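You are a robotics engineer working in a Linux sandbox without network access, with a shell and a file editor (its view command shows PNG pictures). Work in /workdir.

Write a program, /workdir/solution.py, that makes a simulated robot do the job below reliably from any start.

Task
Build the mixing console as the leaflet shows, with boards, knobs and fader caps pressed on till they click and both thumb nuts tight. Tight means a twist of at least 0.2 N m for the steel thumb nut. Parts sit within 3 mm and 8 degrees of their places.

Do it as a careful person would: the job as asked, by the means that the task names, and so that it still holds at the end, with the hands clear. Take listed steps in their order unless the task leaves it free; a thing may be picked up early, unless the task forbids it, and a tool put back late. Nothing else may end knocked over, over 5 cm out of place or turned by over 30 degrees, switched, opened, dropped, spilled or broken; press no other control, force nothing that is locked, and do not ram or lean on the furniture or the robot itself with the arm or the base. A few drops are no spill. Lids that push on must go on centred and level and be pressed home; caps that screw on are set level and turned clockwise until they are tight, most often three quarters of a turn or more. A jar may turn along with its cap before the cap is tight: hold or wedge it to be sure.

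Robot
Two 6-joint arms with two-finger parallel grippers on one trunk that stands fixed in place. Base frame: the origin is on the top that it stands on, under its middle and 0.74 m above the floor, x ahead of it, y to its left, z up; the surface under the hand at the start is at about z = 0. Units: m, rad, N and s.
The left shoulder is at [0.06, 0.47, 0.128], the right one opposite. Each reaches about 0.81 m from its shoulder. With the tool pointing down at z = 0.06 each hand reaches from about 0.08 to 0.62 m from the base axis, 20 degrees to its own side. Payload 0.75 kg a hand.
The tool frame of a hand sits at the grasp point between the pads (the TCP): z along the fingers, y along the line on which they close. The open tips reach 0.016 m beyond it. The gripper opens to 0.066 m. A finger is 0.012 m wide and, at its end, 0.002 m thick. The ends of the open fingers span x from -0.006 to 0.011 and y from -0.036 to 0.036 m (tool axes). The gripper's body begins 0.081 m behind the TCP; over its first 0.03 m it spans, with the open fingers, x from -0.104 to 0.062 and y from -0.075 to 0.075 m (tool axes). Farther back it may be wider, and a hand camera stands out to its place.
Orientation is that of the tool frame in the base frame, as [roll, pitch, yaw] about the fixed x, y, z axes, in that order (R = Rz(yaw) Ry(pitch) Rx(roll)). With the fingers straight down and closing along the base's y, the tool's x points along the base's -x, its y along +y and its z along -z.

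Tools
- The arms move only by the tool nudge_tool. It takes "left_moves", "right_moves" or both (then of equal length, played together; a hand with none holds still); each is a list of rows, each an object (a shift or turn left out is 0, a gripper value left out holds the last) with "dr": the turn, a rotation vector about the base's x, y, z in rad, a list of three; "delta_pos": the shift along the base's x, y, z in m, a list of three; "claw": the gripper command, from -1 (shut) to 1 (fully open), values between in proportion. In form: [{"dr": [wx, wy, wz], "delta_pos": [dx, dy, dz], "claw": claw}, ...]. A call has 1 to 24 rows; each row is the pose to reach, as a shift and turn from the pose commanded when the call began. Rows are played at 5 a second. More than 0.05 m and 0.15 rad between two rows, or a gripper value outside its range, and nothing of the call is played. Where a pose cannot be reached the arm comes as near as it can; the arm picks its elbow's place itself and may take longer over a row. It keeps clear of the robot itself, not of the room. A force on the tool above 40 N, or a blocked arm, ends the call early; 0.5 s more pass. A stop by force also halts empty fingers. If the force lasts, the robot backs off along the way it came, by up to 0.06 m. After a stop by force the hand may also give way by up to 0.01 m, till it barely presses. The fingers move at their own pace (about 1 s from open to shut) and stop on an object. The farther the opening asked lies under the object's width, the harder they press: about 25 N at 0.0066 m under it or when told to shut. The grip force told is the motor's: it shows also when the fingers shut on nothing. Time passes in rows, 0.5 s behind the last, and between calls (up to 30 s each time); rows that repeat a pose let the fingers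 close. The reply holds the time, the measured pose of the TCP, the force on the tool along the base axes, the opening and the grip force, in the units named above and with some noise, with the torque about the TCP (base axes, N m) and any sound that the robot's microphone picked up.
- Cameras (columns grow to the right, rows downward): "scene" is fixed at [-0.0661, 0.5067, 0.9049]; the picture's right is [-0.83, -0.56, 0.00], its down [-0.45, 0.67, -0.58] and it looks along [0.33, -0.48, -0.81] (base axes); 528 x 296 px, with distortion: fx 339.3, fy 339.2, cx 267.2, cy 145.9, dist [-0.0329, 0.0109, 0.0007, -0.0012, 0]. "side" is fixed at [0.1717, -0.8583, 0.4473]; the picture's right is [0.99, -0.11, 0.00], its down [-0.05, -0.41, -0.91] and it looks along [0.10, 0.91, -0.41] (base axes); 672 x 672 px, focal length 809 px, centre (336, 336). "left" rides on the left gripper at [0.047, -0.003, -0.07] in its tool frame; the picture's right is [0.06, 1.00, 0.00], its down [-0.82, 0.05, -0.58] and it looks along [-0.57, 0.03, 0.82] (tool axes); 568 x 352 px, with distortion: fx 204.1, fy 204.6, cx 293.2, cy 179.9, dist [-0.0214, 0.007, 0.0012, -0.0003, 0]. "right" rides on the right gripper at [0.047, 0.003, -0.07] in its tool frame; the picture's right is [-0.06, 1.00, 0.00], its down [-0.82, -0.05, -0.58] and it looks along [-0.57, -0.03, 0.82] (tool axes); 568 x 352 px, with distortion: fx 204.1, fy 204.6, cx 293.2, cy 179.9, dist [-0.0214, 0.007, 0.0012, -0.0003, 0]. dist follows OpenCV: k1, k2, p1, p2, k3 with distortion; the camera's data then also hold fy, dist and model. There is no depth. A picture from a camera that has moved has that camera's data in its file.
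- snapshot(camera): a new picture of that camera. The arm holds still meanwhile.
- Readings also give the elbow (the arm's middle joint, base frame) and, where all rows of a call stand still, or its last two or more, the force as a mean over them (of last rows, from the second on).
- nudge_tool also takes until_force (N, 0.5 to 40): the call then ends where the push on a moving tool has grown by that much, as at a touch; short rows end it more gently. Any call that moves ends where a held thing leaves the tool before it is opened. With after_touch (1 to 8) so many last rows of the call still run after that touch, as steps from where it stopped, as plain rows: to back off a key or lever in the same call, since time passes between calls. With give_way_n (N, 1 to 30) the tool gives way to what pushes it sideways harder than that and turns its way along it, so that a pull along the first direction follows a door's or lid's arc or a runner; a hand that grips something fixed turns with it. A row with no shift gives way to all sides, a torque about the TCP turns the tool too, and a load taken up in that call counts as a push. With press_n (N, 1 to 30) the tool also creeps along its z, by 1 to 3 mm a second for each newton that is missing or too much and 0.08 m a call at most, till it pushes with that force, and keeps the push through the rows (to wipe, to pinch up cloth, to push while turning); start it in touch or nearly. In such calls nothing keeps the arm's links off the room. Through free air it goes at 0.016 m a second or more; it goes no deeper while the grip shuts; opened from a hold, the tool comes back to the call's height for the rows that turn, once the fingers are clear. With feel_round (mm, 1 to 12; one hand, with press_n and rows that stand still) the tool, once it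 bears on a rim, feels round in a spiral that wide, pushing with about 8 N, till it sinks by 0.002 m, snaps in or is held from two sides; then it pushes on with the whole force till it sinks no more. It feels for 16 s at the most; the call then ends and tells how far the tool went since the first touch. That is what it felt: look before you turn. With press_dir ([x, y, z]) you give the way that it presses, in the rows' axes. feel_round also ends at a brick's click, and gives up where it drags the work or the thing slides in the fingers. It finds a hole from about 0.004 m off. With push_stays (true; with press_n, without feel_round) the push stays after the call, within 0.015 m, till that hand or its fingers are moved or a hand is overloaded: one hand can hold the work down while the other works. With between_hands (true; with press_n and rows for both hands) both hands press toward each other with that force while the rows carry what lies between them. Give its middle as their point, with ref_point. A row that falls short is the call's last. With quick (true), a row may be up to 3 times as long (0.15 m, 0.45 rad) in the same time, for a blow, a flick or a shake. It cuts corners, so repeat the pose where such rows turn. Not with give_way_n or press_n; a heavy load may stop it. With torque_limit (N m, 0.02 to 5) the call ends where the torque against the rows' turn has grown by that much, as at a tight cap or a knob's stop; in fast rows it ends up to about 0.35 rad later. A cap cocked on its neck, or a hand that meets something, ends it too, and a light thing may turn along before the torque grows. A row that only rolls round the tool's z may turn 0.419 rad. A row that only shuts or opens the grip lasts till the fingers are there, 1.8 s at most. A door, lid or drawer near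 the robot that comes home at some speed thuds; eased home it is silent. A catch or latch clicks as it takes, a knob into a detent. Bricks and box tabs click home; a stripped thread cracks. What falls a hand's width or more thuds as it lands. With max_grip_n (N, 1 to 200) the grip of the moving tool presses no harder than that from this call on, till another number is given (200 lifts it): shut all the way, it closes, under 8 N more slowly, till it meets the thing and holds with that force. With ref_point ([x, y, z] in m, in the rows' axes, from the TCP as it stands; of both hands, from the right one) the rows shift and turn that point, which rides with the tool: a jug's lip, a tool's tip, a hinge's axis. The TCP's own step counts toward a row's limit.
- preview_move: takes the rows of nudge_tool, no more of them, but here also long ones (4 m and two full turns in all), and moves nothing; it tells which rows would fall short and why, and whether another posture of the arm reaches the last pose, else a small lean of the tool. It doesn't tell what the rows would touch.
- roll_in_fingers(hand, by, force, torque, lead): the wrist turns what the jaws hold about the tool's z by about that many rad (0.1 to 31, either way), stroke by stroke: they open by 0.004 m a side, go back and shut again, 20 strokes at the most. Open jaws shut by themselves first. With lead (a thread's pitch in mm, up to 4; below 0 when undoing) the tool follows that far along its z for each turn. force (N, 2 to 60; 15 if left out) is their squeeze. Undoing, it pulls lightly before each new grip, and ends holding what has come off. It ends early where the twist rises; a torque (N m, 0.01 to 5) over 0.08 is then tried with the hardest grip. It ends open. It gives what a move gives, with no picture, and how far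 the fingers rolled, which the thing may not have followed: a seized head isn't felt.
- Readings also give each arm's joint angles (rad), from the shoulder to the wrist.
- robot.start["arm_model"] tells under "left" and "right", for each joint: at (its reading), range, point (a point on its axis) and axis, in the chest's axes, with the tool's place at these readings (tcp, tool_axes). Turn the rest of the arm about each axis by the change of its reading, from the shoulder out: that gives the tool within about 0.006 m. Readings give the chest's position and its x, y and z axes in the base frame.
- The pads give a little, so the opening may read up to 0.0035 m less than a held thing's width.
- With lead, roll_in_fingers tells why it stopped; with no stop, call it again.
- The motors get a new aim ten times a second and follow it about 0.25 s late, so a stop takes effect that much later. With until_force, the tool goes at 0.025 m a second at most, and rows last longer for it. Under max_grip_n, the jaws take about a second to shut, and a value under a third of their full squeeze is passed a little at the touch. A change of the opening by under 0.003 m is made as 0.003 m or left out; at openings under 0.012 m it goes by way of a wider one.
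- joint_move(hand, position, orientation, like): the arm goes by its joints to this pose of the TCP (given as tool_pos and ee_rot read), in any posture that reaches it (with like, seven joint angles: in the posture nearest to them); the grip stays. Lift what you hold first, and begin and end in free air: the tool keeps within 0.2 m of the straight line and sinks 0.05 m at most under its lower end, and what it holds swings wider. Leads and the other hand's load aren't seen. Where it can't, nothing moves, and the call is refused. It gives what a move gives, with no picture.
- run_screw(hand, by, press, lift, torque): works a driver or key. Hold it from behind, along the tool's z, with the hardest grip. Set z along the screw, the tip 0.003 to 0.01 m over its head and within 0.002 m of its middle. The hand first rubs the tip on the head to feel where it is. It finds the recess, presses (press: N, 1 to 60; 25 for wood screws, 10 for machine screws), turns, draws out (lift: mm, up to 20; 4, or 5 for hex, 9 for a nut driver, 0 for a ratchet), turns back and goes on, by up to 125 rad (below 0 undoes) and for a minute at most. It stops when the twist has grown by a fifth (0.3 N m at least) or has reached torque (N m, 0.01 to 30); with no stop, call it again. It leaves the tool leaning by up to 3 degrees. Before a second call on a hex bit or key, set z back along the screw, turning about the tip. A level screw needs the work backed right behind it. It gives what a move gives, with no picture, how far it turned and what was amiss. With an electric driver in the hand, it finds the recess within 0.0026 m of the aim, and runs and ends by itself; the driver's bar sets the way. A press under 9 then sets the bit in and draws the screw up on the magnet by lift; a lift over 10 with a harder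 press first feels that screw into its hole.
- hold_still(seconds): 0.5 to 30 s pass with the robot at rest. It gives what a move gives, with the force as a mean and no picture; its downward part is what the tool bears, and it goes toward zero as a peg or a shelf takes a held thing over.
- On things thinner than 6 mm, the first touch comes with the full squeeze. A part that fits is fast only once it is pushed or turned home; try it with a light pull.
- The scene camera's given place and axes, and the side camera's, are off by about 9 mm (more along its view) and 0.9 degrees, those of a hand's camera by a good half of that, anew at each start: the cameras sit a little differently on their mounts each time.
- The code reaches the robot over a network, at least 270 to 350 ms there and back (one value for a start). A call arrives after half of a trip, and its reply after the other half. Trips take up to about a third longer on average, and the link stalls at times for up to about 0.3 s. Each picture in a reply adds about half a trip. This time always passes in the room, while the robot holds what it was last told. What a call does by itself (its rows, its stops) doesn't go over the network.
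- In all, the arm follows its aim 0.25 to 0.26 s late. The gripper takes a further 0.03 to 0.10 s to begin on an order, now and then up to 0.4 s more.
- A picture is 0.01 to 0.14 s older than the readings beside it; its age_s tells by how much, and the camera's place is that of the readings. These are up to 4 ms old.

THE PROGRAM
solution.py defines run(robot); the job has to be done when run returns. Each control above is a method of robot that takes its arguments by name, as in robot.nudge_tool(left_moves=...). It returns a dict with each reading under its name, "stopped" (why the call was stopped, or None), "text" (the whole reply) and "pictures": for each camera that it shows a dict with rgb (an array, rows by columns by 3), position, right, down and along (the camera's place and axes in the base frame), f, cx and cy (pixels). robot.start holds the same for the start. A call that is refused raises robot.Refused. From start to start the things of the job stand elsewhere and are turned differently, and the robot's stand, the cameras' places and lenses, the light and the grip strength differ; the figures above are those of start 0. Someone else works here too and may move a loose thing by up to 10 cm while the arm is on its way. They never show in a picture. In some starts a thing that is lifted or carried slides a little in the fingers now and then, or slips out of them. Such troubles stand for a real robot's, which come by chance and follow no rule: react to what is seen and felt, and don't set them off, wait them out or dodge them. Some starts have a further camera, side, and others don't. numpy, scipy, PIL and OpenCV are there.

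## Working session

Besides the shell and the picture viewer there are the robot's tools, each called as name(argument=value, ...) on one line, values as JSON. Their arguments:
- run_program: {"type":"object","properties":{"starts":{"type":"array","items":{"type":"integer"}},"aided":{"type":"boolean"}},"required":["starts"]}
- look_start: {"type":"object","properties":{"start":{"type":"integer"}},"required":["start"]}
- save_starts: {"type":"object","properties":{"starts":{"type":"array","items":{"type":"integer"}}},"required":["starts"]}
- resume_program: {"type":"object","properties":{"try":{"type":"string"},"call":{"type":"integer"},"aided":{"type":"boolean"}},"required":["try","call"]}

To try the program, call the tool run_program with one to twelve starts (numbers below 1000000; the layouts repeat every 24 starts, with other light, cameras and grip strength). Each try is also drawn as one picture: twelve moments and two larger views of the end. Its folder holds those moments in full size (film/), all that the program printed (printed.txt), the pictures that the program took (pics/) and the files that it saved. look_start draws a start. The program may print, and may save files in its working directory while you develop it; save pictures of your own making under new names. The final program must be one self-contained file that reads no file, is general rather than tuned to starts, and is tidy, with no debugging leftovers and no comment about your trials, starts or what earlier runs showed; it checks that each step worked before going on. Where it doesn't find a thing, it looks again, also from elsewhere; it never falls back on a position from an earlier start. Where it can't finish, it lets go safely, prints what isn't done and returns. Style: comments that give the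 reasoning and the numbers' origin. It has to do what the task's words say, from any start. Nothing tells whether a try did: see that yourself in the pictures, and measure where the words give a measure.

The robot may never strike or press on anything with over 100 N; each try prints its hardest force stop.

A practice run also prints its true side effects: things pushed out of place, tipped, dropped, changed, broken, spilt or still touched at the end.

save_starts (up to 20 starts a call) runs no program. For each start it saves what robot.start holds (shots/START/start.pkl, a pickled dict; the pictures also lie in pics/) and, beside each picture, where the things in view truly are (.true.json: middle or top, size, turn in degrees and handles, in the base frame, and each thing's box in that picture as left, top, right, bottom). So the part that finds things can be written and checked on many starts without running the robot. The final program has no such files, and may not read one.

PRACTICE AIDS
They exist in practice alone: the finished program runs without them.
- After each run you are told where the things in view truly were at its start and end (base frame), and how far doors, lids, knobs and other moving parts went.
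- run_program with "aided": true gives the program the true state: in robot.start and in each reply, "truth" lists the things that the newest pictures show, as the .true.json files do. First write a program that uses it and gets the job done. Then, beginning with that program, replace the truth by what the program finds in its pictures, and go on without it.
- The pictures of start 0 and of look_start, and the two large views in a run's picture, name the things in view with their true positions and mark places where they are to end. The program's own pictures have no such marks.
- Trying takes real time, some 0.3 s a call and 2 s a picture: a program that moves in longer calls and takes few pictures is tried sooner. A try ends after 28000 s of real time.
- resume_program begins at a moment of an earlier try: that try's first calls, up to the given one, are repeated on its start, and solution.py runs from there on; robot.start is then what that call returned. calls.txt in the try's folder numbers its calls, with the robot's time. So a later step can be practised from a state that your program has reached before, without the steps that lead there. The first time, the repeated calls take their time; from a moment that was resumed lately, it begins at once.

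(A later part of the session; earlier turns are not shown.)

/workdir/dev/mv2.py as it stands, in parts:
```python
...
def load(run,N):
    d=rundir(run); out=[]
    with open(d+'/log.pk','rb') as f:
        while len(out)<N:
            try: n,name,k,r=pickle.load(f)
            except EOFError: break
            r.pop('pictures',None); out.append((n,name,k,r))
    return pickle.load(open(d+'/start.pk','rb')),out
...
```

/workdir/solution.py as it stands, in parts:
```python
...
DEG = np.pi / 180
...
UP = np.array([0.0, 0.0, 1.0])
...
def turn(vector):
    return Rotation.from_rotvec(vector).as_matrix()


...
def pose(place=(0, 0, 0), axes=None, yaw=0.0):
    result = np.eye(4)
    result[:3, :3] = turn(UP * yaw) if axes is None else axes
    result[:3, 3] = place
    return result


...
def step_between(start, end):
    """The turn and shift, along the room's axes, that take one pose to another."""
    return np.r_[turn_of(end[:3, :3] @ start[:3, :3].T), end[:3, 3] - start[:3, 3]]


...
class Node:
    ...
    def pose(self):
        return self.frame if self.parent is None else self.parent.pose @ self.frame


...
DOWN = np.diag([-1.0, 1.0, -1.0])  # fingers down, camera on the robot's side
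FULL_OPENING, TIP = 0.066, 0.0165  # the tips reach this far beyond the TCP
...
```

View /workdir/v/a.png

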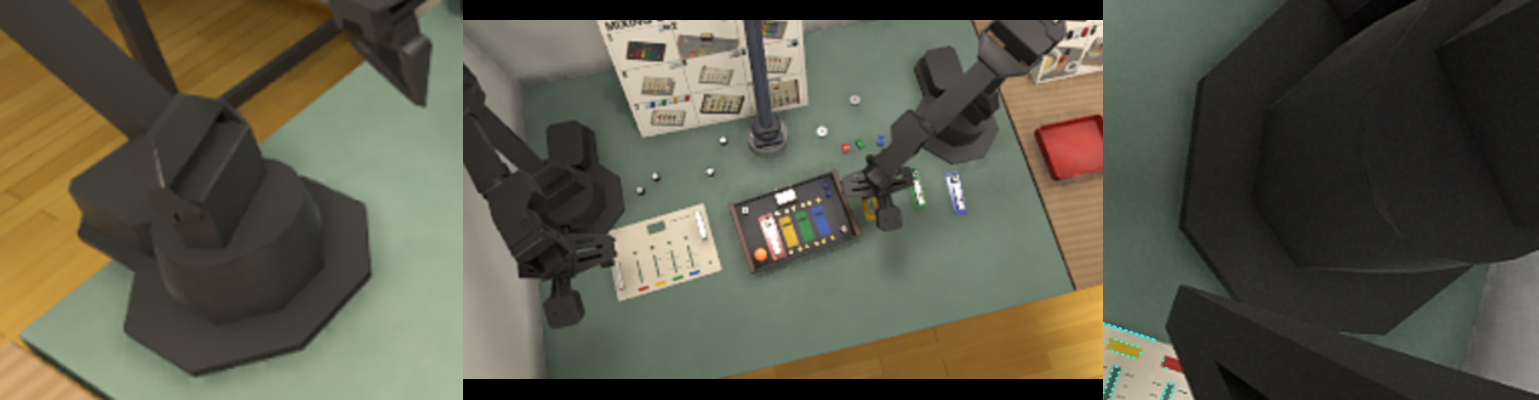

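```bash
cd /workdir; (cat src/[a-h]_*.py; cat <<'E'
import pickle
def tool_at(tip, yaw=0.0, lean=0.0): return pose(tip, turn(UP * yaw) @ DOWN @ turn([0, lean, 0])) @ pose(-UP * TIP)
def run(robot):
    out=[]; h='right'; S=np.array([.06,-.47,.128]); st=robot.start
    T0=pose(st[h+'_tool_pos'],Rotation.from_euler('xyz',st[h+'_ee_rot']).as_matrix())
    for z in (.005,.04,.08,.12,.18):
      for yaw in (0,35,70,110,150):
        for lean in (-22,0,22):
            b=.6; rs=np.arange(.24,.099,-.007); Ts=[tool_at(S*[1,1,0]+[r*np.cos(b),r*np.sin(b),z],b-yaw*DEG,lean*DEG) for r in rs]
            rows=[dict(dr=s[:3].tolist(),delta_pos=s[3:].tolist()) for s in (step_between(T0,T) for T in Ts)]
            try: t=robot.preview_move(right_moves=rows)['text']
            except robot.Refused as e: t='REF '+str(e)
            out.append((z,yaw,lean,rs,Ts,t))
    pickle.dump(out,open('pv.pk','wb'))
E
) > solution.py
```

```text
(no output)
```

run_program(starts=[0], aided=true)

```text
start 0: the program ran to its end; ended at 26 s after 75 calls; force stops 0; side effects: none; picture: runs/019_start0/film.png
truly, at the start (base frame, m): console case middle [0.295, 0.031, 0.024], turned -97.0 degrees; needle meter middle [0.39, -0.338, 0.011], turned -68.0 degrees; faceplate middle [0.261, 0.339, 0.014], turned -94.0 degrees; red channel board middle [0.18, -0.215, 0.016], turned -94.0 degrees; yellow channel board middle [0.26, -0.153, 0.016], turned -86.0 degrees; green channel board middle [0.251, -0.271, 0.016], turned -92.0 degrees; blue channel board middle [0.287, -0.371, 0.016], turned -57.0 degrees; steel thumb nut middle [0.454, -0.157, 0.007], turned -115.0 degrees; steel thumb nut middle [0.424, -0.269, 0.007], turned -77.0 degrees; red fader cap middle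 [0.393, -0.194, 0.007], turned -95.0 degrees; console knob middle [0.42, 0.183, 0.009], turned -91.0 degrees; yellow fader cap middle [0.445, -0.208, 0.007], turned -75.0 degrees; console knob middle [0.416, 0.376, 0.009], turned -76.0 degrees; green fader cap middle [0.438, -0.075, 0.007], turned -92.0 degrees; console knob middle [0.417, 0.224, 0.009], turned -103.0 degrees; blue fader cap middle [0.371, -0.157, 0.007], turned -106.0 degrees
truly, at the end (base frame, m): console case middle [0.295, 0.031, 0.024], turned -97.0 degrees; needle meter middle [0.39, -0.338, 0.011], turned -68.0 degrees; faceplate middle [0.261, 0.339, 0.014], turned -94.0 degrees; red channel board middle [0.18, -0.215, 0.016], turned -94.0 degrees; yellow channel board middle [0.26, -0.153, 0.016], turned -86.0 degrees; green channel board middle [0.251, -0.271, 0.016], turned -92.0 degrees; blue channel board middle [0.287, -0.371, 0.016], turned -57.0 degrees; steel thumb nut middle [0.454, -0.157, 0.007], turned -115.0 degrees; steel thumb nut middle [0.424, -0.269, 0.007], turned -77.0 degrees; red fader cap middle [0.393, -0.194, 0.007], turned -95.0 degrees; console knob middle [0.42, 0.183, 0.009], turned -91.0 degrees; yellow fader cap middle [0.445, -0.208, 0.007], turned -75.0 degrees; console knob middle [0.416, 0.376, 0.009], turned -76.0 degrees; green fader cap middle [0.438, -0.075, 0.007], turned -92.0 degrees; console knob middle [0.417, 0.224, 0.009], turned -103.0 degrees; blue fader cap middle [0.371, -0.157, 0.007], turned -106.0 degrees
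```

```bash
cd /workdir; ./mk; python3 - <<'E'
import pickle
o=pickle.load(open('runs/019_start0/pv.pk','rb'))
print(o[1][-1][:900]); print(o[31][-1][:400])
E
```

```text
right hand would fall short: row 17, 18, 19, 20, 21 (row 17: the arm would meet the robot's body; short by 0.007 m and 0.0 rad; no clear posture reaches the last pose from here)
every row is in reach
```

```bash
cd /workdir; wc -l src/*.py; cat src/a_geom.py src/f_arm.py
```

```text
  102 src/a_geom.py
  120 src/b_shape.py
   88 src/c_parts.py
  223 src/d_view.py
   45 src/e_fingers.py
   38 src/f_arm.py
  123 src/g_belief.py
  254 src/h_motion.py
  152 src/i_spot.py
  194 src/j_sight.py
  186 src/k_plan.py
  178 src/l_work.py
  255 src/m_job.py
 1958 total
import collections
import itertools

import cv2
import numpy as np
from scipy.spatial.transform import Rotation

MM = 1e-3
DEG = np.pi / 180
HANDS = ("left", "right")
UP = np.array([0.0, 0.0, 1.0])


# ---------------------------------------------------------------------------
# Poses. A pose is a 4x4 matrix; a small change of pose is a 6-vector: a
# rotation vector, then a shift.
# ---------------------------------------------------------------------------

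def turn(vector):
    return Rotation.from_rotvec(vector).as_matrix()


def turn_of(matrix):
    return Rotation.from_matrix(matrix).as_rotvec()


def pose(place=(0, 0, 0), axes=None, yaw=0.0):
    result = np.eye(4)
    result[:3, :3] = turn(UP * yaw) if axes is None else axes
    result[:3, 3] = place
    return result


def inverse(frame):
    return pose(-frame[:3, :3].T @ frame[:3, 3], frame[:3, :3].T)


def apply(frame, points):
    return np.asarray(points, float) @ frame[:3, :3].T + frame[:3, 3]


def twist(change):
    return pose(change[3:], turn(change[:3]))


def twist_of(frame):
    return np.r_[turn_of(frame[:3, :3]), frame[:3, 3]]


def adjoint(frame):
    """Takes a small change given in the frame's own axes to its parent's."""
    result = np.zeros((6, 6))
    result[:3, :3] = result[3:, 3:] = frame[:3, :3]
    result[3:, :3] = np.cross(frame[:3, 3], frame[:3, :3].T).T
    return result


def carried(covariance, frame):
    """Takes the covariance of such a change to the parent's axes."""
    return adjoint(frame) @ covariance @ adjoint(frame).T


def step_between(start, end):
    """The turn and shift, along the room's axes, that take one pose to another."""
    return np.r_[turn_of(end[:3, :3] @ start[:3, :3].T), end[:3, 3] - start[:3, 3]]


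def stepped(frame, step):
    return pose(frame[:3, 3] + step[3:], turn(step[:3]) @ frame[:3, :3])


def raised(frame, height):
    return pose(frame[:3, 3] + UP * height, frame[:3, :3])


def yaw_of(frame):
    return np.arctan2(frame[1, 0] - frame[0, 1], frame[0, 0] + frame[1, 1])


def tilt_of(frame):
    return np.arccos(np.clip(frame[2, 2], -1, 1))


def wrap(angle, period=2 * np.pi):
    return (angle + period / 2) % period - period / 2


def norm(vectors):
    return np.linalg.norm(vectors, axis=-1)


def grid(low, high, step):
    """Points on the table, centred between two corners."""
    lines = [(a + b) / 2 + step * (np.arange(int((b - a) / step) + 1) - int((b - a) / step) / 2)
             for a, b in zip(low[:2], high[:2])]
    return np.stack(np.meshgrid(*lines, [0.0], indexing="ij"), axis=-1)[:, :, 0]


def spread(degrees, millimetres):
    """Covariance of a pose from its deviations (one number, or one for each axis)."""
    return np.diag(np.r_[np.ones(3) * degrees * DEG, np.ones(3) * millimetres * MM] ** 2)



# ---------------------------------------------------------------------------
# The arm's geometry, from its arm_model with all joints at zero: it then
# points straight up. Joints: waist, shoulder, elbow, forearm, wrist, roll.
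# ---------------------------------------------------------------------------

UPPER_ARM = np.array([0.0595, 0.0, 0.3])
FOREARM, WRIST_TO_TOOL = 0.3, 0.2
JOINT_AXES = np.eye(3)[[2, 1, 1, 2, 1, 2]]
JOINT_LINKS = np.array([[0, 0, 0], UPPER_ARM, [0, 0, 0], UP * FOREARM, [0, 0, 0], UP * WRIST_TO_TOOL])
JOINT_LOW = np.array([-3.054, -1.815, 0.035, -3.054, -1.833, -3.054])
JOINT_HIGH = np.array([3.054, 1.222, 3.107, 3.054, 2.199, 3.054])


def forward(angles):
    """The tool's pose from the shoulder, and how each joint moves it (a column each, in the tool's axes)."""
    frame, screws = np.eye(4), []
    for axis, link, turned in zip(JOINT_AXES, JOINT_LINKS, turn(JOINT_AXES * np.c_[angles])):
        way = frame[:3, :3] @ axis
        screws.append(np.r_[way, np.cross(frame[:3, 3], way)])
        frame = frame @ pose(turned @ link, turned)
    return frame, adjoint(inverse(frame)) @ np.array(screws).T


def backward(tool):
    """Joint angles for a tool pose (elbow up, wrist bent down), or None if it is too far."""
    wrist = apply(tool, -UP * WRIST_TO_TOOL)
    span, upper = norm(wrist), norm(UPPER_ARM)
    if not 0.12 < span < upper + FOREARM:
        return None
    slope = np.arctan2(norm(wrist[:2]), wrist[2])
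    first = slope - np.arccos((span ** 2 + upper ** 2 - FOREARM ** 2) / (2 * span * upper))
    second = slope + np.arccos((span ** 2 + FOREARM ** 2 - upper ** 2) / (2 * span * FOREARM))
    waist, lift = np.arctan2(wrist[1], wrist[0]), first - np.arctan2(UPPER_ARM[0], UPPER_ARM[2])
    rest = (turn(UP * waist) @ turn([0, second, 0])).T @ tool[:3, :3]
    return np.array([waist, lift, second - lift, np.arctan2(rest[1, 2], rest[0, 2]),
                     np.arccos(np.clip(rest[2, 2], -1, 1)), np.arctan2(rest[2, 1], -rest[2, 0])])
```

```bash
cd /workdir; cat src/h_motion.py
```

```text
# ---------------------------------------------------------------------------
# Moving an arm. Each joint is a spring between its aim and where it is, with
# friction. So the arm keeps count of its aims, and the rows of a call are the
# steps from the old aims' pose to the new ones'.
# ---------------------------------------------------------------------------

# The hand cameras' nominal mounts, from the robot's description.
MOUNTS = {"left": twist(np.array([-0.4894, -0.4620, 1.4603, 0.0472, -0.0028, -0.0701])),
          "right": twist(np.array([-0.4686, -0.4978, 1.5754, 0.0472, 0.0028, -0.0701]))}
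DOWN = np.diag([-1.0, 1.0, -1.0])  # fingers down, camera on the robot's side
FULL_OPENING, TIP = 0.066, 0.0165  # the tips reach this far beyond the TCP
STIFFNESS = np.array([240, 220, 400, 60, 150, 10])  # N m a rad, from motor torque against lag
LAG_SCATTER = np.array([3, 12, 7, 3, 4, 4]) * 1e-3  # where friction leaves each joint (rad)
MIRROR = {"left": np.array([-1, 1, 1, -1, 1, -1]), "right": np.ones(6)}  # the signs of the joint readings


def sag(angles):
    """How far (rad) the joints hang below their aims under the arm's weight."""
    return np.array([0, 47 * norm(forward(angles)[0][:2, 3]), 5.5, 0, 0, 0]) * 1e-3


def slack(angles):
    """How far an aim has to lead its joint to make it slide. The shoulder's grows with its load."""
    return np.array([2.5, 8 + 25 * norm(forward(angles)[0][:2, 3]), 6.5, 3, 3.7, 3.5]) * 1e-3


def way_between(start, end, count):
    """Joint angles along a way of the tool that curves round the shoulder, or None if it leaves the reach."""
    ends = [forward(angles)[0][:3, 3] for angles in (start, end)]
    way = []
    for (out, bearing, up), angles in zip(np.linspace(*[(np.hypot(x, y), np.arctan2(y, x), z) for x, y, z in ends], count + 1),
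                                          np.linspace(start, end, count + 1)):
        # Turning as the joints would keeps the wrist's roll within its range.
        way.append(backward(pose(turn(UP * bearing) @ [out, 0, up], forward(angles)[0][:3, :3])))
    return None if any(angles is None for angles in way) else np.array(way)


def fits_rows(aims):
    poses = [forward(aim)[0] for aim in aims]
    steps = np.array([step_between(*pair) for pair in zip(poses, poses[1:])])
    return norm(steps[:, :3]).max() < 0.14 and norm(steps[:, 3:]).max() < 0.048


class Setback(Exception):
    """A step didn't work, and has to be begun again."""


class Link:
    """Makes the robot's calls, and hands each reply to both arms."""

    def __init__(self, robot):
        self.robot, self.arms, self.clicks = robot, [], 0

    def call(self, name, **arguments):
        try:
            reply = getattr(self.robot, name)(**arguments)
        except self.robot.Refused as refusal:
            raise Setback(f"{name} was refused: {refusal}")
        self.clicks += any(sound in str(reply.get("heard")) for sound in ("snap", "click"))
        if "time_s" in reply:
            for arm in self.arms:
                arm.take_reply(reply)
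        return reply


class Arm:
    def __init__(self, link, belief, hand):
        self.link, self.hand, start = link, hand, link.robot.start
        self.shoulder = np.add(start["arm_model"][hand]["point"][1], start["chest position"])
        self.base = Node(belief, pose(self.shoulder), spread([0.35, 0.35, 0.05], [4, 4, 2]))
        self.joints = Joints(belief, self.base)
        self.tool = Flex(belief, self.joints)
        self.camera = Node(belief, MOUNTS[hand], spread(0.4, [3, 3, 7]), self.tool)
        self.picture_offsets, self.held = [], None
        link.arms.append(self)
        self.take_reply(start)
        self.forget_aims()

    # Readings

    def take_reply(self, reply):
        self.angles = np.delete(reply[f"{self.hand}_joint angles"], 2) * MIRROR[self.hand]  # the third is no joint
        axes = Rotation.from_euler("xyz", reply[f"{self.hand}_ee_rot"]).as_matrix()
        self.take_reading(pose(reply[f"{self.hand}_tool_pos"] - self.shoulder, axes))
        self.opening = reply[f"{self.hand}_opening"]
        self.twist = -axes[:, 2] @ reply[f"{self.hand}_ft_torque"]  # against a clockwise roll
        self.force = np.array(reply.get(f"{self.hand}_mean force", reply[f"{self.hand}_force"]))  #DEV

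    def take_reading(self, reading):
        """Finds the joint angles that agree best with a read pose and with the read angles."""
        before, self.reading = self.joints.frame, reading
        frame, screws = forward(self.angles)
        weights = np.repeat([1, 4.5], 3)  # all angles scatter by 0.55 mrad, the place by 0.12 mm
        slopes, miss = screws * weights[:, None], twist_of(inverse(frame) @ reading) * weights
        self.joints.turn_to(self.angles + np.linalg.solve(np.eye(6) + slopes.T @ slopes, slopes.T @ miss))
        moved = twist_of(inverse(before) @ self.joints.frame)
        if norm(moved) > 0.003:
            self.tool.fade(norm(moved[3:]) + 0.1 * norm(moved[:3]))

    def take_picture(self, picture):
        """The arm creeps between calls, so its pose is read anew from the camera's place.

        That place differs from the arm's own readings by a small steady offset.
        """
        axes = Rotation.from_matrix(np.array([picture["right"], picture["down"], picture["along"]]).T)
        read = pose(picture["position"] - self.shoulder, axes.as_matrix()) @ inverse(MOUNTS[self.hand])
        self.picture_offsets.append(step_between(read, self.reading))
        self.take_reading(stepped(read, np.median(self.picture_offsets, axis=0)))
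        self.tool.fade(0)
        return View(picture)

    def forget_aims(self):
        """At the start, and after a stop, the robot aims at where the arm is."""
        self.aims, self.trust = self.joints.readings - sag(self.joints.readings), 0
        self.mend_aims()

    def mend_aims(self):
        """In free air the joints rest near their aims, which tells by what steady offset the count is wrong."""
        frame, screws = forward(self.aims)
        by_offset = np.linalg.inv(np.vstack([screws[:3], frame[:3, :3] @ screws[3:]]))
        slopes = by_offset / LAG_SCATTER[:, None]
        lag = (self.joints.readings - sag(self.aims) - self.aims) / LAG_SCATTER
        self.trust = 0.92 * self.trust + slopes.T @ slopes
        self.aims = self.aims + by_offset @ np.linalg.solve(self.trust, slopes.T @ np.clip(lag, -5, 5))

    # Reach

    def angles_for(self, goal):
        """The joint readings at which the tool truly is at goal, or None."""
        angles = backward(inverse(self.base.frame) @ goal @ inverse(self.tool.frame))
        return None if angles is None else angles - self.joints.errors

    def margin(self, goal):
        """How far (rad) the joints stay from their ends and from a straight elbow or wrist."""
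        angles = self.angles_for(goal)
        if angles is None:
            return -1.0
        # Near its foot the upper arm leans back. A wall may stand right beside the foot, so
        # it mustn't lean out sideways beyond the foot's rim.
        outward = min(angles[1], 0) * np.sin(angles[0]) * np.sign(self.shoulder[1])
        return min((angles - JOINT_LOW).min(), (JOINT_HIGH - angles).min(), angles[2] - 0.45, angles[4] - 0.3,
                   2 * (0.32 - outward))

    def within_reach(self, goal):
        """The goal, or a pose a little nearer or farther if the arm would be too straight or too bent."""
        out = (goal[:3, 3] - self.shoulder) * [1, 1, 0]
        for shift in sorted(np.arange(-40, 41) * 2.5 * MM, key=abs):
            other = pose(goal[:3, 3] + shift * out / norm(out), goal[:3, :3])
            if self.margin(other) > 0:
                return other
        return goal

    def turns_to(self, goal):
        angles = self.angles_for(goal)
        if angles is None:
            raise Setback(f"a pose is out of the {self.hand} arm's reach")
        return angles - self.joints.readings

    # Moves

    def send(self, steps, opening=None, **options):
        """One call, with a row for each step. Tells why it was stopped, if it was."""
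        rows = [{"dr": step[:3].tolist(), "delta_pos": step[3:].tolist()} for step in steps]
        if opening is not None:
            rows[0]["claw"] = float(np.clip(2 * opening / FULL_OPENING - 1, -1, 1))
        reply = self.link.call("nudge_tool", **{f"{self.hand}_moves": rows}, **options)
        trail(self, reply)  #DEV
        if reply["stopped"]:
            self.forget_aims()
        return reply["stopped"]

    def play(self, aims, opening=None):
        """Plays a row for each set of aims, less than half a turn in each call."""
        for first in range(0, len(aims), 22):
            start, some = forward(self.aims)[0], aims[first:first + 22]
            self.aims = some[-1]
            stop = self.send([step_between(start, forward(aim)[0]) for aim in some], opening)
            if stop:
                raise Setback(f"the {self.hand} arm stopped: {stop}")

    def roll(self, angle, pace, opening, **options):
        """Sets the fingers, then turns the last joint alone. Tells whether a torque limit ended that."""
        axis = forward(self.aims)[0][:3, 2]
        angles = np.linspace(0, angle, int(abs(angle) / pace) + 2)
        self.aims = self.aims + np.eye(6)[5] * angle
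        stop = self.send([np.r_[axis * part, 0, 0, 0] for part in angles], opening, **options)
        note("  ROLL", angle, self.joints.readings[5], "lag", (self.aims - self.joints.readings)[5] * 1e3, "twist", self.twist, self.force, self.opening * 1e3, self.tool.pose[:3, 3] * 1e3)  #DEV
        if stop and "torque" not in stop:
            raise Setback(f"the {self.hand} arm stopped: {stop}")
        return bool(stop)

    def turn_joints(self, turns, pace, opening=None, free=True):
        """The aims lead each joint by its slack, and end with no lead, so that nothing creeps on."""
        start = self.joints.readings
        whole = step_between(forward(start)[0], forward(start + turns)[0])
        for count in itertools.count(1 + int(max(norm(whole[3:]) / pace, norm(whole[:3]) / 0.13))):
            way = way_between(start, start + turns, count)
            if way is None or count > 100:
                raise Setback(f"a way is out of the {self.hand} arm's reach")
            signs = np.clip(np.diff(way, axis=0) * count / 0.0008, -1, 1)
            rest = way - [sag(angles) for angles in way]
            aims = rest + np.vstack([signs, signs[-1]]) * [slack(angles) for angles in way]
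            aims = [*aims, *[aims[-1]] * (1 if pace < 0.005 else 2), rest[-1]]
            if fits_rows([self.aims] + aims):
                break
        self.play(aims, opening)
        DBG.moves.append((DBG.n, self.hand, start, turns, pace, free, self.aims, self.joints.readings))  #DEV
        if free:
            self.mend_aims()

    def move(self, goal, pace=0.035, opening=None, free=True):
        """Goes straight to goal at pace metres a row."""
        self.turn_joints(self.turns_to(goal), pace, opening, free)

    def miss(self, goal, point):
        """The turn and shift from where a point (in the tool's frame) is to where goal puts it."""
        return step_between(self.tool.pose @ pose(point), goal @ pose(point))

    def creep(self, step, point, free=True):
        """A small, exact move of such a point, at the cost of a slight lean.

        Waist and elbow stay as they are: they stick and jump, and on long levers.
        """
        screws = np.kron(np.eye(2), self.tool.pose[:3, :3]) @ adjoint(inverse(pose(point))) @ self.joints.screws
        turns, used = np.zeros(6), [1, 3, 4, 5]
        turns[used] = np.linalg.solve(screws[2:, used], step[2:])
        self.turn_joints(turns, 0.0025, free=free)

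    def settle(self, goal, point, tolerance, lever=0.02):
        """Brings a point, and all within lever of it, to goal; the height needn't be as exact."""
        for _ in range(5):
            miss = self.miss(goal, point)
            note("   settle", miss * U)  #DEV
            miss[5] *= abs(miss[5]) > 1.2 * MM
            if norm(np.r_[miss[2] * lever, miss[3:]]) < tolerance:
                return
            if norm(miss[3:5]) > 4 * MM:
                self.move(goal, 0.004)
            else:
                self.creep(miss, point)

    def bear(self, force, point):
        """Presses a point that is in touch straight down with some newtons."""
        push = self.tool.pose[:3, :3].T @ -UP * force
        give = self.joints.screws.T @ np.r_[np.cross(point, push), push] / STIFFNESS
        aims = self.joints.readings - sag(self.aims) + give
        count = 1 + int(np.abs(aims - self.aims).max() / 0.012)
        # The joints' friction takes about a second to pass the force on.
        self.play([*np.linspace(self.aims, aims, count + 1)[1:], *[aims] * (4 if force else 2)])

    def set_opening(self, opening):
        self.play([self.aims], opening)
```

```bash
cd /workdir; cat src/k_plan.py
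```

```text
# ---------------------------------------------------------------------------
# Choosing arm, grip and way, by reach and by room for the hand.
# ---------------------------------------------------------------------------

# The hand behind its fingers (mm, tool axes; middles and half sizes): the
# fingers' rails, the block opposite the camera, the camera, the wrist.
HAND_BOXES = np.array([[[0, 0, -115], [38, 75, 34]], [[-60, 0, -118], [58, 27, 34]],
                       [[48, 0, -92], [22, 25, 32]], [[0, 0, -180], [40, 40, 50]]]) * MM
# The robot's own post with its pole, and the feet of the arms.
STAND = Shape([cylinder(0, 0, 98, 0, 70, BLACK)] + [cylinder(60, y, 215, 0, 25, BLACK) for y in (470, -470)]
              + [cylinder(-0.1 * z, 0, 44, z, z + 15, BLACK) for z in range(70, 400, 30)]
              + [cylinder(60, y, 130, z, z + 20, BLACK) for y in (470, -470) for z in range(25, 160, 40)])
HAND_CORNERS = np.array([middle + half * signs for middle, half in HAND_BOXES
                         for signs in itertools.product((1, -1), repeat=3)])
SIDE_LIMIT = 0.59  # beyond the feet there may be a wall, or other people's things
TRAVEL_HEIGHT = 0.068  # under a carried part: the console is 55 mm high at its handles
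OVERVIEW_HEIGHT = 0.12  # of an empty hand's TCP: a whole board shows from there
APPROACH = 0.03  # the last of the way to a grip or a seat is straight down
Grip = collections.namedtuple("Grip", "frame width cost")  # the tool's pose in a part's frame
Plan = collections.namedtuple("Plan", "cost arm grip opening end")


def tool_at(tip, yaw=0.0, lean=0.0):
    """The tool's pose from where its fingertips are. A lean leaves the pads upright."""
    return pose(tip, turn(UP * yaw) @ DOWN @ turn([0, lean, 0])) @ pose(-UP * TIP)


def grips_of(part):
    """The pads touch near their tips, so those reach far down: a part then pivots least."""
    round_about = range(0, 360, 30)
    # For each way to grip: the tips' place (mm), the width there (mm), the yaws, a cost.
    ways = {"meter": [((0, 0, 8), 48, (90, 270), 0)],
            "board": [((0, 6, 4.5), 12, (90, 270), 0)],  # by the fader's body, near the middle
            # At a handle's inner end the plate's weight has no lever to pivot it between the pads.
            "plate": [((x, 0.07 * y, 18), 10.5, (90, 270), 0) for x, y in HANDLES],
            "cap": [((0, 0, 4), 13.8, (90, 270), 0), ((0, 0, 4), 21.9, (0, 180), 0.15)],
            "knob": [((0, 0, 5), 18, round_about, 0)],
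            "nut": [((0, 0, 5), 24.2, round_about, 0)]}[part.kind]
    leans = (0,) if part.kind == "plate" else (0, -12, 12, -22, 22)
    return [Grip(tool_at(np.array(tip) * MM, yaw * DEG, lean * DEG), width * MM, cost + (lean / 30) ** 2)
            for tip, width, yaws, cost in ways for yaw in yaws for lean in leans]


def box_distance(points, middle, half):
    beyond = np.abs(points - middle) - half
    return (norm(np.maximum(beyond, 0)) + np.minimum(beyond.max(axis=-1), 0)).min(initial=1.0)


def overhead(arm, tool):
    """The pose above a tool pose at which the hand, or the part in it, passes over everything."""
    lack = OVERVIEW_HEIGHT - tool[2, 3]
    if arm.held:
        shape = arm.held.shape  # a long part dips if it pivots
        lack = TRAVEL_HEIGHT + 0.13 * shape.radius - apply(tool @ arm.held.frame, shape.corners)[:, 2].min()
    return arm.within_reach(raised(tool, max(0, lack)))


def turns_of(frame, period):
    """The poses in which a thing of some period looks as it does in frame."""
    return [frame @ pose(yaw=yaw) for yaw in np.arange(0, 2 * np.pi - DEG, max(period, 30 * DEG))]


class Planner:
    """Plans among the things as they lie now; part is the one that is to be moved."""

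    def __init__(self, arms, parts, part=None):
        self.arms, self.part, self.efforts = arms, part, {}
        self.points = np.vstack([STAND.skin] + [apply(other.pose, other.shape.skin)
                                                for other in parts if other.found and other is not part])
        self.tall = self.points[self.points[:, 2] > 0.045]

    def finger_room(self, tool, opening):
        """Distance to the nearest thing. Each finger widens from its tip as FINGER_EDGES tell."""
        x, y, z = apply(inverse(tool), self.points[norm(self.points - tool[:3, 3]) < 0.1]).T
        back, out = np.minimum(TIP - z, 0.08), np.abs(y) - opening / 2
        return np.max([-back, x - 9 * MM - 0.2 * back, -x - 5 * MM - 0.365 * back,
                       out - 2 * MM - 0.44 * back, 0.1 * back - out], axis=0).min(initial=1.0)

    def hand_room(self, arm, tool):
        points = apply(inverse(tool), self.tall)
        # The forearm runs from the wrist towards the shoulder, about level.
        wrist = apply(tool, -UP * WRIST_TO_TOOL)
        towards = arm.shoulder - wrist
        forearm = apply(inverse(pose(wrist, yaw=np.arctan2(towards[1], towards[0]))), self.tall)
        return min(box_distance(points[:, None], *HAND_BOXES.transpose(1, 0, 2)),
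                   box_distance(forearm[self.tall[:, 2] > 0.17], [0.1, 0, 0], [0.1, 0.025, 0.025]),
                   SIDE_LIMIT - np.abs(apply(tool, HAND_CORNERS)[:, 1]).max())

    def effort(self, arm, tool, opening):
        """What speaks against working at a pose: 0 if nothing, 1 if it is tight, inf if it can't be."""
        key = arm.hand, round(opening, 4), (tool.round(4) + 0.0).tobytes()
        if key not in self.efforts:
            self.efforts[key] = np.inf
            margin = min(arm.margin(tool), arm.margin(raised(tool, APPROACH)))
            if margin > 0.02:
                fingers, hand = self.finger_room(tool, opening), self.hand_room(arm, tool)
                if fingers > -2 * MM and hand > 0:
                    lacks = np.maximum(1 - np.array([margin / 0.3, fingers / (4 * MM), hand / 0.025]), 0)
                    self.efforts[key] = lacks ** 2 @ [1, 1.5, 2]
        return self.efforts[key]

    def carry(self, start, ends, arms=None):
        """The best way for one arm to take the part from a pose to one of some others."""
        best = Plan(np.inf, None, None, None, None)
        for arm, grip in itertools.product(arms or self.arms, grips_of(self.part)):
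            tool = start @ grip.frame
            # Between close neighbours the fingers open less wide.
            cost, opening = min((self.effort(arm, tool, grip.width + spare) + extra, grip.width + spare)
                                for spare, extra in ((14 * MM, 0), (8 * MM, 0.2)))
            cost += grip.cost
            if cost < best.cost:
                roll = arm.angles_for(tool)[5]
                for index, end in enumerate(ends):
                    total = cost + self.effort(arm, end @ grip.frame, grip.width + 8 * MM)
                    if total < best.cost:
                        total += 0.02 * abs(roll) + 0.05 * abs(arm.angles_for(end @ grip.frame)[5] - roll)
                        best = min(best, Plan(total, arm, grip, opening, index), key=lambda plan: plan.cost)
        return best

    def free_places(self, places):
        """Poses of the part at some places on the table where it has room, the roomiest first."""
        shape, result = self.part.shape, []
        for place in places:
            near = self.points[norm(self.points[:, :2] - place[:2]) < shape.radius + 0.04] * [1, 1, 0]
            for yaw in np.arange(0, min(self.part.period, np.pi), np.pi / 4):
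                frame = pose(place, yaw=yaw)
                room = box_distance(apply(inverse(frame), near), shape.centre, shape.high - shape.centre)
                if room > 0.01 and min(norm(place[:2] - arm.shoulder[:2]) for arm in self.arms) > 0.18:
                    result.append((min(room, 0.035) - 0.1 * norm(place - places.mean(axis=0)), frame))
        return [frame for _, frame in sorted(result, key=lambda pair: -pair[0])]

    def relay(self, start, ends):
        """The best way to lay the part down between the arms, for a second grip: a plan and that pose."""
        best, place = Plan(np.inf, None, None, None, None), None
        for free in self.free_places(grid([0.07, -0.1], [0.35, 0.1], 0.02).reshape(-1, 3))[:8]:
            for stop in turns_of(free, np.pi)[:1 + (self.part.period > np.pi)]:
                stops = turns_of(stop, self.part.period)
                first = self.carry(start, stops)
                if first.cost < best.cost:
                    cost = first.cost + self.carry(stop, ends).cost
                    if cost < best.cost:
                        best, place = first._replace(cost=cost), stops[first.end]
        return best, place

    def viewpoint(self, arm, spot, height):
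        """A tool pose that has a spot on the table in the part of the picture above the fingers."""
        options = []
        for lean, aside in itertools.product((5, -12, 25), (0, -0.25, 0.25, -0.5, 0.5)):
            # That part's middle is 11 degrees off the tool's axis.
            eye = spot + height * np.array([np.tan((lean - 11) * DEG), aside * np.sign(arm.shoulder[1] - spot[1]), 1])
            tool = pose(eye, DOWN @ turn([0, lean * DEG, 0])) @ pose(-arm.camera.frame[:3, 3])
            if norm((tool[:3, 3] - arm.shoulder)[:2]) > 0.18:  # nearer to its shoulder the arm swings wildly
                options.append((self.effort(arm, tool, FULL_OPENING) + abs(lean - 5) / 100 + abs(aside) / 2, tool))
        cost, tool = min(options, key=lambda option: option[0], default=(np.inf, None))
        return tool if cost < np.inf else None

    def way_room(self, arm, stops):
        room = 1.0
        for start, end in zip(stops, stops[1:]):
            start, end = arm.angles_for(start), arm.angles_for(end)
            way = None if start is None or end is None else way_between(start, end, 12)
            if way is None:
                return -1.0
            for angles in way:
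                tool = arm.base.frame @ forward(angles + arm.joints.errors)[0]
                room = min(room, self.hand_room(arm, tool), self.finger_room(tool, arm.opening),
                           0.018 + 0.1 * arm.margin(tool))
                if arm.held:
                    shape, frame = arm.held.shape, tool @ arm.held.frame
                    room = min(room, box_distance(apply(inverse(frame), self.tall), shape.centre, shape.high - shape.centre),
                               SIDE_LIMIT - np.abs(apply(frame, shape.corners)[:, 1]).max())
        return room

    def route(self, arm, start, goal):
        """Stops from one high pose to another: straight, or by a roomier spot where the hand turns."""
        enough = min(0.018, self.way_room(arm, [start, start]), self.way_room(arm, [goal, goal])) - 0.004
        best, middle = (self.way_room(arm, [start, goal]), [goal]), (start[:3, 3] + goal[:3, 3]) / 2
        offsets = sorted(itertools.product((0, -0.07, 0.07, -0.14, 0.14), (0, -0.08, 0.08), (0, 0.08)), key=norm)
        for offset in offsets:
            stops = [pose(middle + offset, start[:3, :3]), pose(middle + offset, goal[:3, :3]), goal]
            if best[0] < enough and min(map(arm.margin, stops[:2])) > 0:
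                best = max(best, (self.way_room(arm, [start] + stops), stops), key=lambda pair: pair[0])
        note("  route", best[0] * 1e3, enough * 1e3, len(best[1])) if len(best[1]) > 1 or best[0] < 0.01 else None  #DEV
        return best[1]
```

```bash
cd /workdir; cat src/l_work.py
```

```text
# ---------------------------------------------------------------------------
# Looking round, picking up and putting down. One arm works at a time.
# ---------------------------------------------------------------------------

# Spots that cover the table within the arms' reach: a picture from 0.27 m
# shows a strip 0.17 m deep and 0.6 m wide.
SPOTS = np.array([[x, y, 0] for y in (-0.25, 0.25) for x in np.linspace(0.49, -0.05, 7)])
HIGH_VIEW = 0.37  # from there the whole case shows, and the fingers clear the leaflet


class Worker:
    def __init__(self, robot):
        self.link, belief = Link(robot), Belief()
        self.arms = [Arm(self.link, belief, hand) for hand in HANDS]
        self.sight = Sight(self.link, belief)
        self.parts, self.parked = self.sight.parts, set()
        self.case, self.leaflet, self.plate = self.parts[:3]

    def planner(self, part=None):
        return Planner(self.arms, self.parts, part)

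    # Getting about

    def fly(self, arm, goal, opening):
        start = overhead(arm, arm.tool.pose)
        if start[2, 3] > arm.tool.pose[2, 3] + 8 * MM:
            arm.move(start, 0.02)
        for stop in self.planner(arm.held).route(arm, start, overhead(arm, goal)):
            arm.move(stop, opening=None if arm.held else opening)

    def park(self, arm):
        if arm not in self.parked:
            self.fly(arm, tool_at(arm.shoulder * [1, 0.8, 0] + [0.2, 0, 0.23]), FULL_OPENING)
            self.parked.add(arm)

    def travel(self, arm, goal, opening=FULL_OPENING):
        """Takes the other arm out of the way, and this one to above a pose."""
        for other in self.arms:
            if other is not arm:
                self.park(other)
        self.parked.discard(arm)
        self.fly(arm, goal, opening)

    # Looking round

    def search(self, wanted, near=None, height=0.27, only=None, rounds=3):
        """Looks from spot after spot, each round from other places, till the wanted things are found."""
        for wider, farther, higher in ((1, 0, 0), (1.4, 0.045, 0.02), (0.4, 0.02, 0.05))[:rounds]:
            spots = SPOTS * [1, wider, 1] + [farther, 0, 0]
            if near is not None:
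                close = near * [1, 1, 0] + np.outer(np.add((0, 0.09, -0.09), farther), [1, 0, 0])
                spots = np.vstack([close, spots[np.argsort(norm(spots - near))]])
            for spot in spots:
                if all(part.found for part in wanted):
                    return True
                arm = min(self.arms, key=lambda arm: norm(arm.shoulder - spot))
                tool = self.planner().viewpoint(arm, spot, height + higher)
                note("SEARCH", spot * 100, height, tool is not None, [p.name for p in wanted if not p.found][:6])  #DEV
                if tool is not None:
                    self.travel(arm, tool)
                    self.sight.take_stock(arm, self.sight.snap(arm), only)
        return all(part.found for part in wanted)

    def find_case(self):
        for arm in self.arms:
            self.sight.take_stock(arm, self.sight.snap(arm, calibrate=True), [self.case])
        # Till the leaflet is found the hands stay higher than it is, or over the case.
        if not self.search([self.case], np.array([0.3, 0, 0]), HIGH_VIEW, [self.case]):
            raise Setback("the case wasn't found")
        # Seen with the hand turned two ways, the case tells each arm's errors.
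        for arm in sorted(self.arms, key=lambda arm: norm(arm.tool.pose[:3, 3] - self.case.place)):
            side = np.sign(arm.shoulder[1])
            for yaw, opening in ((0, 0.04), (-1.2 * side, FULL_OPENING)):
                self.travel(arm, tool_at(self.case.place + [0.02, 0.07 * side, 0.14], yaw), opening)
                self.sight.take_stock(arm, self.sight.snap(arm, calibrate=True), [self.case])

    def survey(self):
        """One look round. What it misses is searched for when it is needed."""
        self.search([self.leaflet], apply(self.case.pose, [0.01, 0.2, 0]), HIGH_VIEW, [self.case, self.leaflet])
        self.search(self.parts[2:], rounds=1)

    def inspect(self, arm, part):
        """Checks from above that a loose part is still there, and how it and its neighbours lie."""
        view = self.sight.snap(arm)
        self.sight.take_stock(arm, view)
        if not part.found:
            raise Setback(f"the {part.name} is no longer there")
        self.sight.check_way_round(arm, view, part)

    # Handling

    def plan_for(self, part, ends):
        """A plan to take a part to one of the ends, or else to a stop on the table: then that too."""
        planner = self.planner(part)
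        plan, stop = planner.carry(part.pose, ends), None
        if plan.cost > 1.5:
            first, place = planner.relay(part.pose, ends)
            if first.cost + 1 < plan.cost:
                plan, stop = first, place
        if plan.arm is None:
            raise Setback(f"no arm can take the {part.name} to its place")
        note("PLAN", part.name, plan.cost, plan.arm.hand, "open", plan.opening * 1e3, "grip", plan.grip.cost, "margin", plan.arm.margin(part.pose @ plan.grip.frame), plan.arm.margin((ends[plan.end] if stop is None else stop) @ plan.grip.frame), None if stop is None else stop[:2, 3] * 1e3)  #DEV
        return plan, stop

    def go_over(self, part, ends):
        """Brings a hand over a part, planning anew as long as the part isn't as it was thought to lie."""
        for _ in range(4):
            plan, stop = self.plan_for(part, ends)
            before = part.pose
            self.travel(plan.arm, before @ plan.grip.frame)
            self.inspect(plan.arm, part)
            moved = step_between(before, part.pose)
            if norm(moved[3:]) < 0.012 and norm(moved[:3]) < 20 * DEG:
                return plan, stop
        raise Setback(f"the {part.name} doesn't stay in one place")

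    def pick(self, part, plan):
        arm, grip = plan.arm, plan.grip
        arm.move(raised(part.pose @ grip.frame, APPROACH), 0.02, plan.opening)
        if not self.sight.look(arm, [part])[part]:
            part.found = False
            raise Setback(f"the {part.name} isn't under the hand")
        arm.move(raised(part.pose @ grip.frame, 5 * MM), 0.006)
        arm.settle(part.pose @ grip.frame, UP * TIP, MM)
        arm.set_opening(0)
        note("  shut", arm.opening * 1e3); check(part, "shut")  #DEV
        if not -4 * MM < arm.opening - grip.width < 2 * MM:  # the pads give a little
            arm.set_opening(plan.opening)
            raise Setback(f"the fingers didn't get the {part.name}")
        part.hang_on(arm.tool)
        arm.held, part.grip, part.source = part, grip, part.pose
        # The pads centre it as they shut. Later it can only slide and pivot between them.
        pads = inverse(part.frame) @ pose(UP * TIP)
        part.loosen(carried(spread([6, 4, 2] if part is self.plate else [1, 1.5, 2], [0.5, 1, 0.4]), pads))
        part.leeway = carried(spread([3 if part is self.plate else 0.7, 5, 0.7], [1, 0.2, 3]), pads)
        arm.move(raised(arm.tool.pose, APPROACH), 0.008)
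        seen = self.sight.look(arm, [part])[part]
        self.check_hold(arm)
        if seen is False:
            raise Setback(f"the {part.name} isn't in the fingers as it should be")

    def check_hold(self, arm):
        part = arm.held
        note("  inhand", part.kind, twist_of(part.frame @ part.grip.frame) * U, part.last, arm.opening * 1e3); check(part, "held")  #DEV
        if arm.opening < 0.5 * part.grip.width:
            raise Setback(f"the {part.name} has left the fingers")

    def release(self, arm):
        """Lets go without any push left, and rises straight up."""
        arm.bear(0, UP * TIP)
        arm.held = None
        arm.set_opening(arm.opening + 9 * MM)
        arm.move(arm.within_reach(raised(arm.tool.pose, APPROACH)), 0.008)

    def put_down(self, arm, place):
        part = arm.held
        note("PUT DOWN", part.name, place[:2, 3] * 1e3)  #DEV
        self.travel(arm, place @ inverse(part.frame))
        self.sight.look(arm, [self.case, part])
        goal = place @ inverse(part.frame)
        arm.move(raised(goal, 0.012), 0.015)
        arm.move(raised(goal, -2.5 * MM), 0.004, free=False)  # a little beyond, to be sure of touch
        part.lay_down(part.pose, 3, 2)
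        self.release(arm)

    def recover(self):
        """Gets both hands empty after a setback."""
        for arm in self.arms:
            part = arm.held
            if part:
                arm.set_opening(0)
            if part and arm.opening > 0.5 * part.grip.width:
                self.put_down(arm, part.source)
            elif part:
                part.lay_down(part.pose, 3, 2)
                arm.held, part.found = None, False
```

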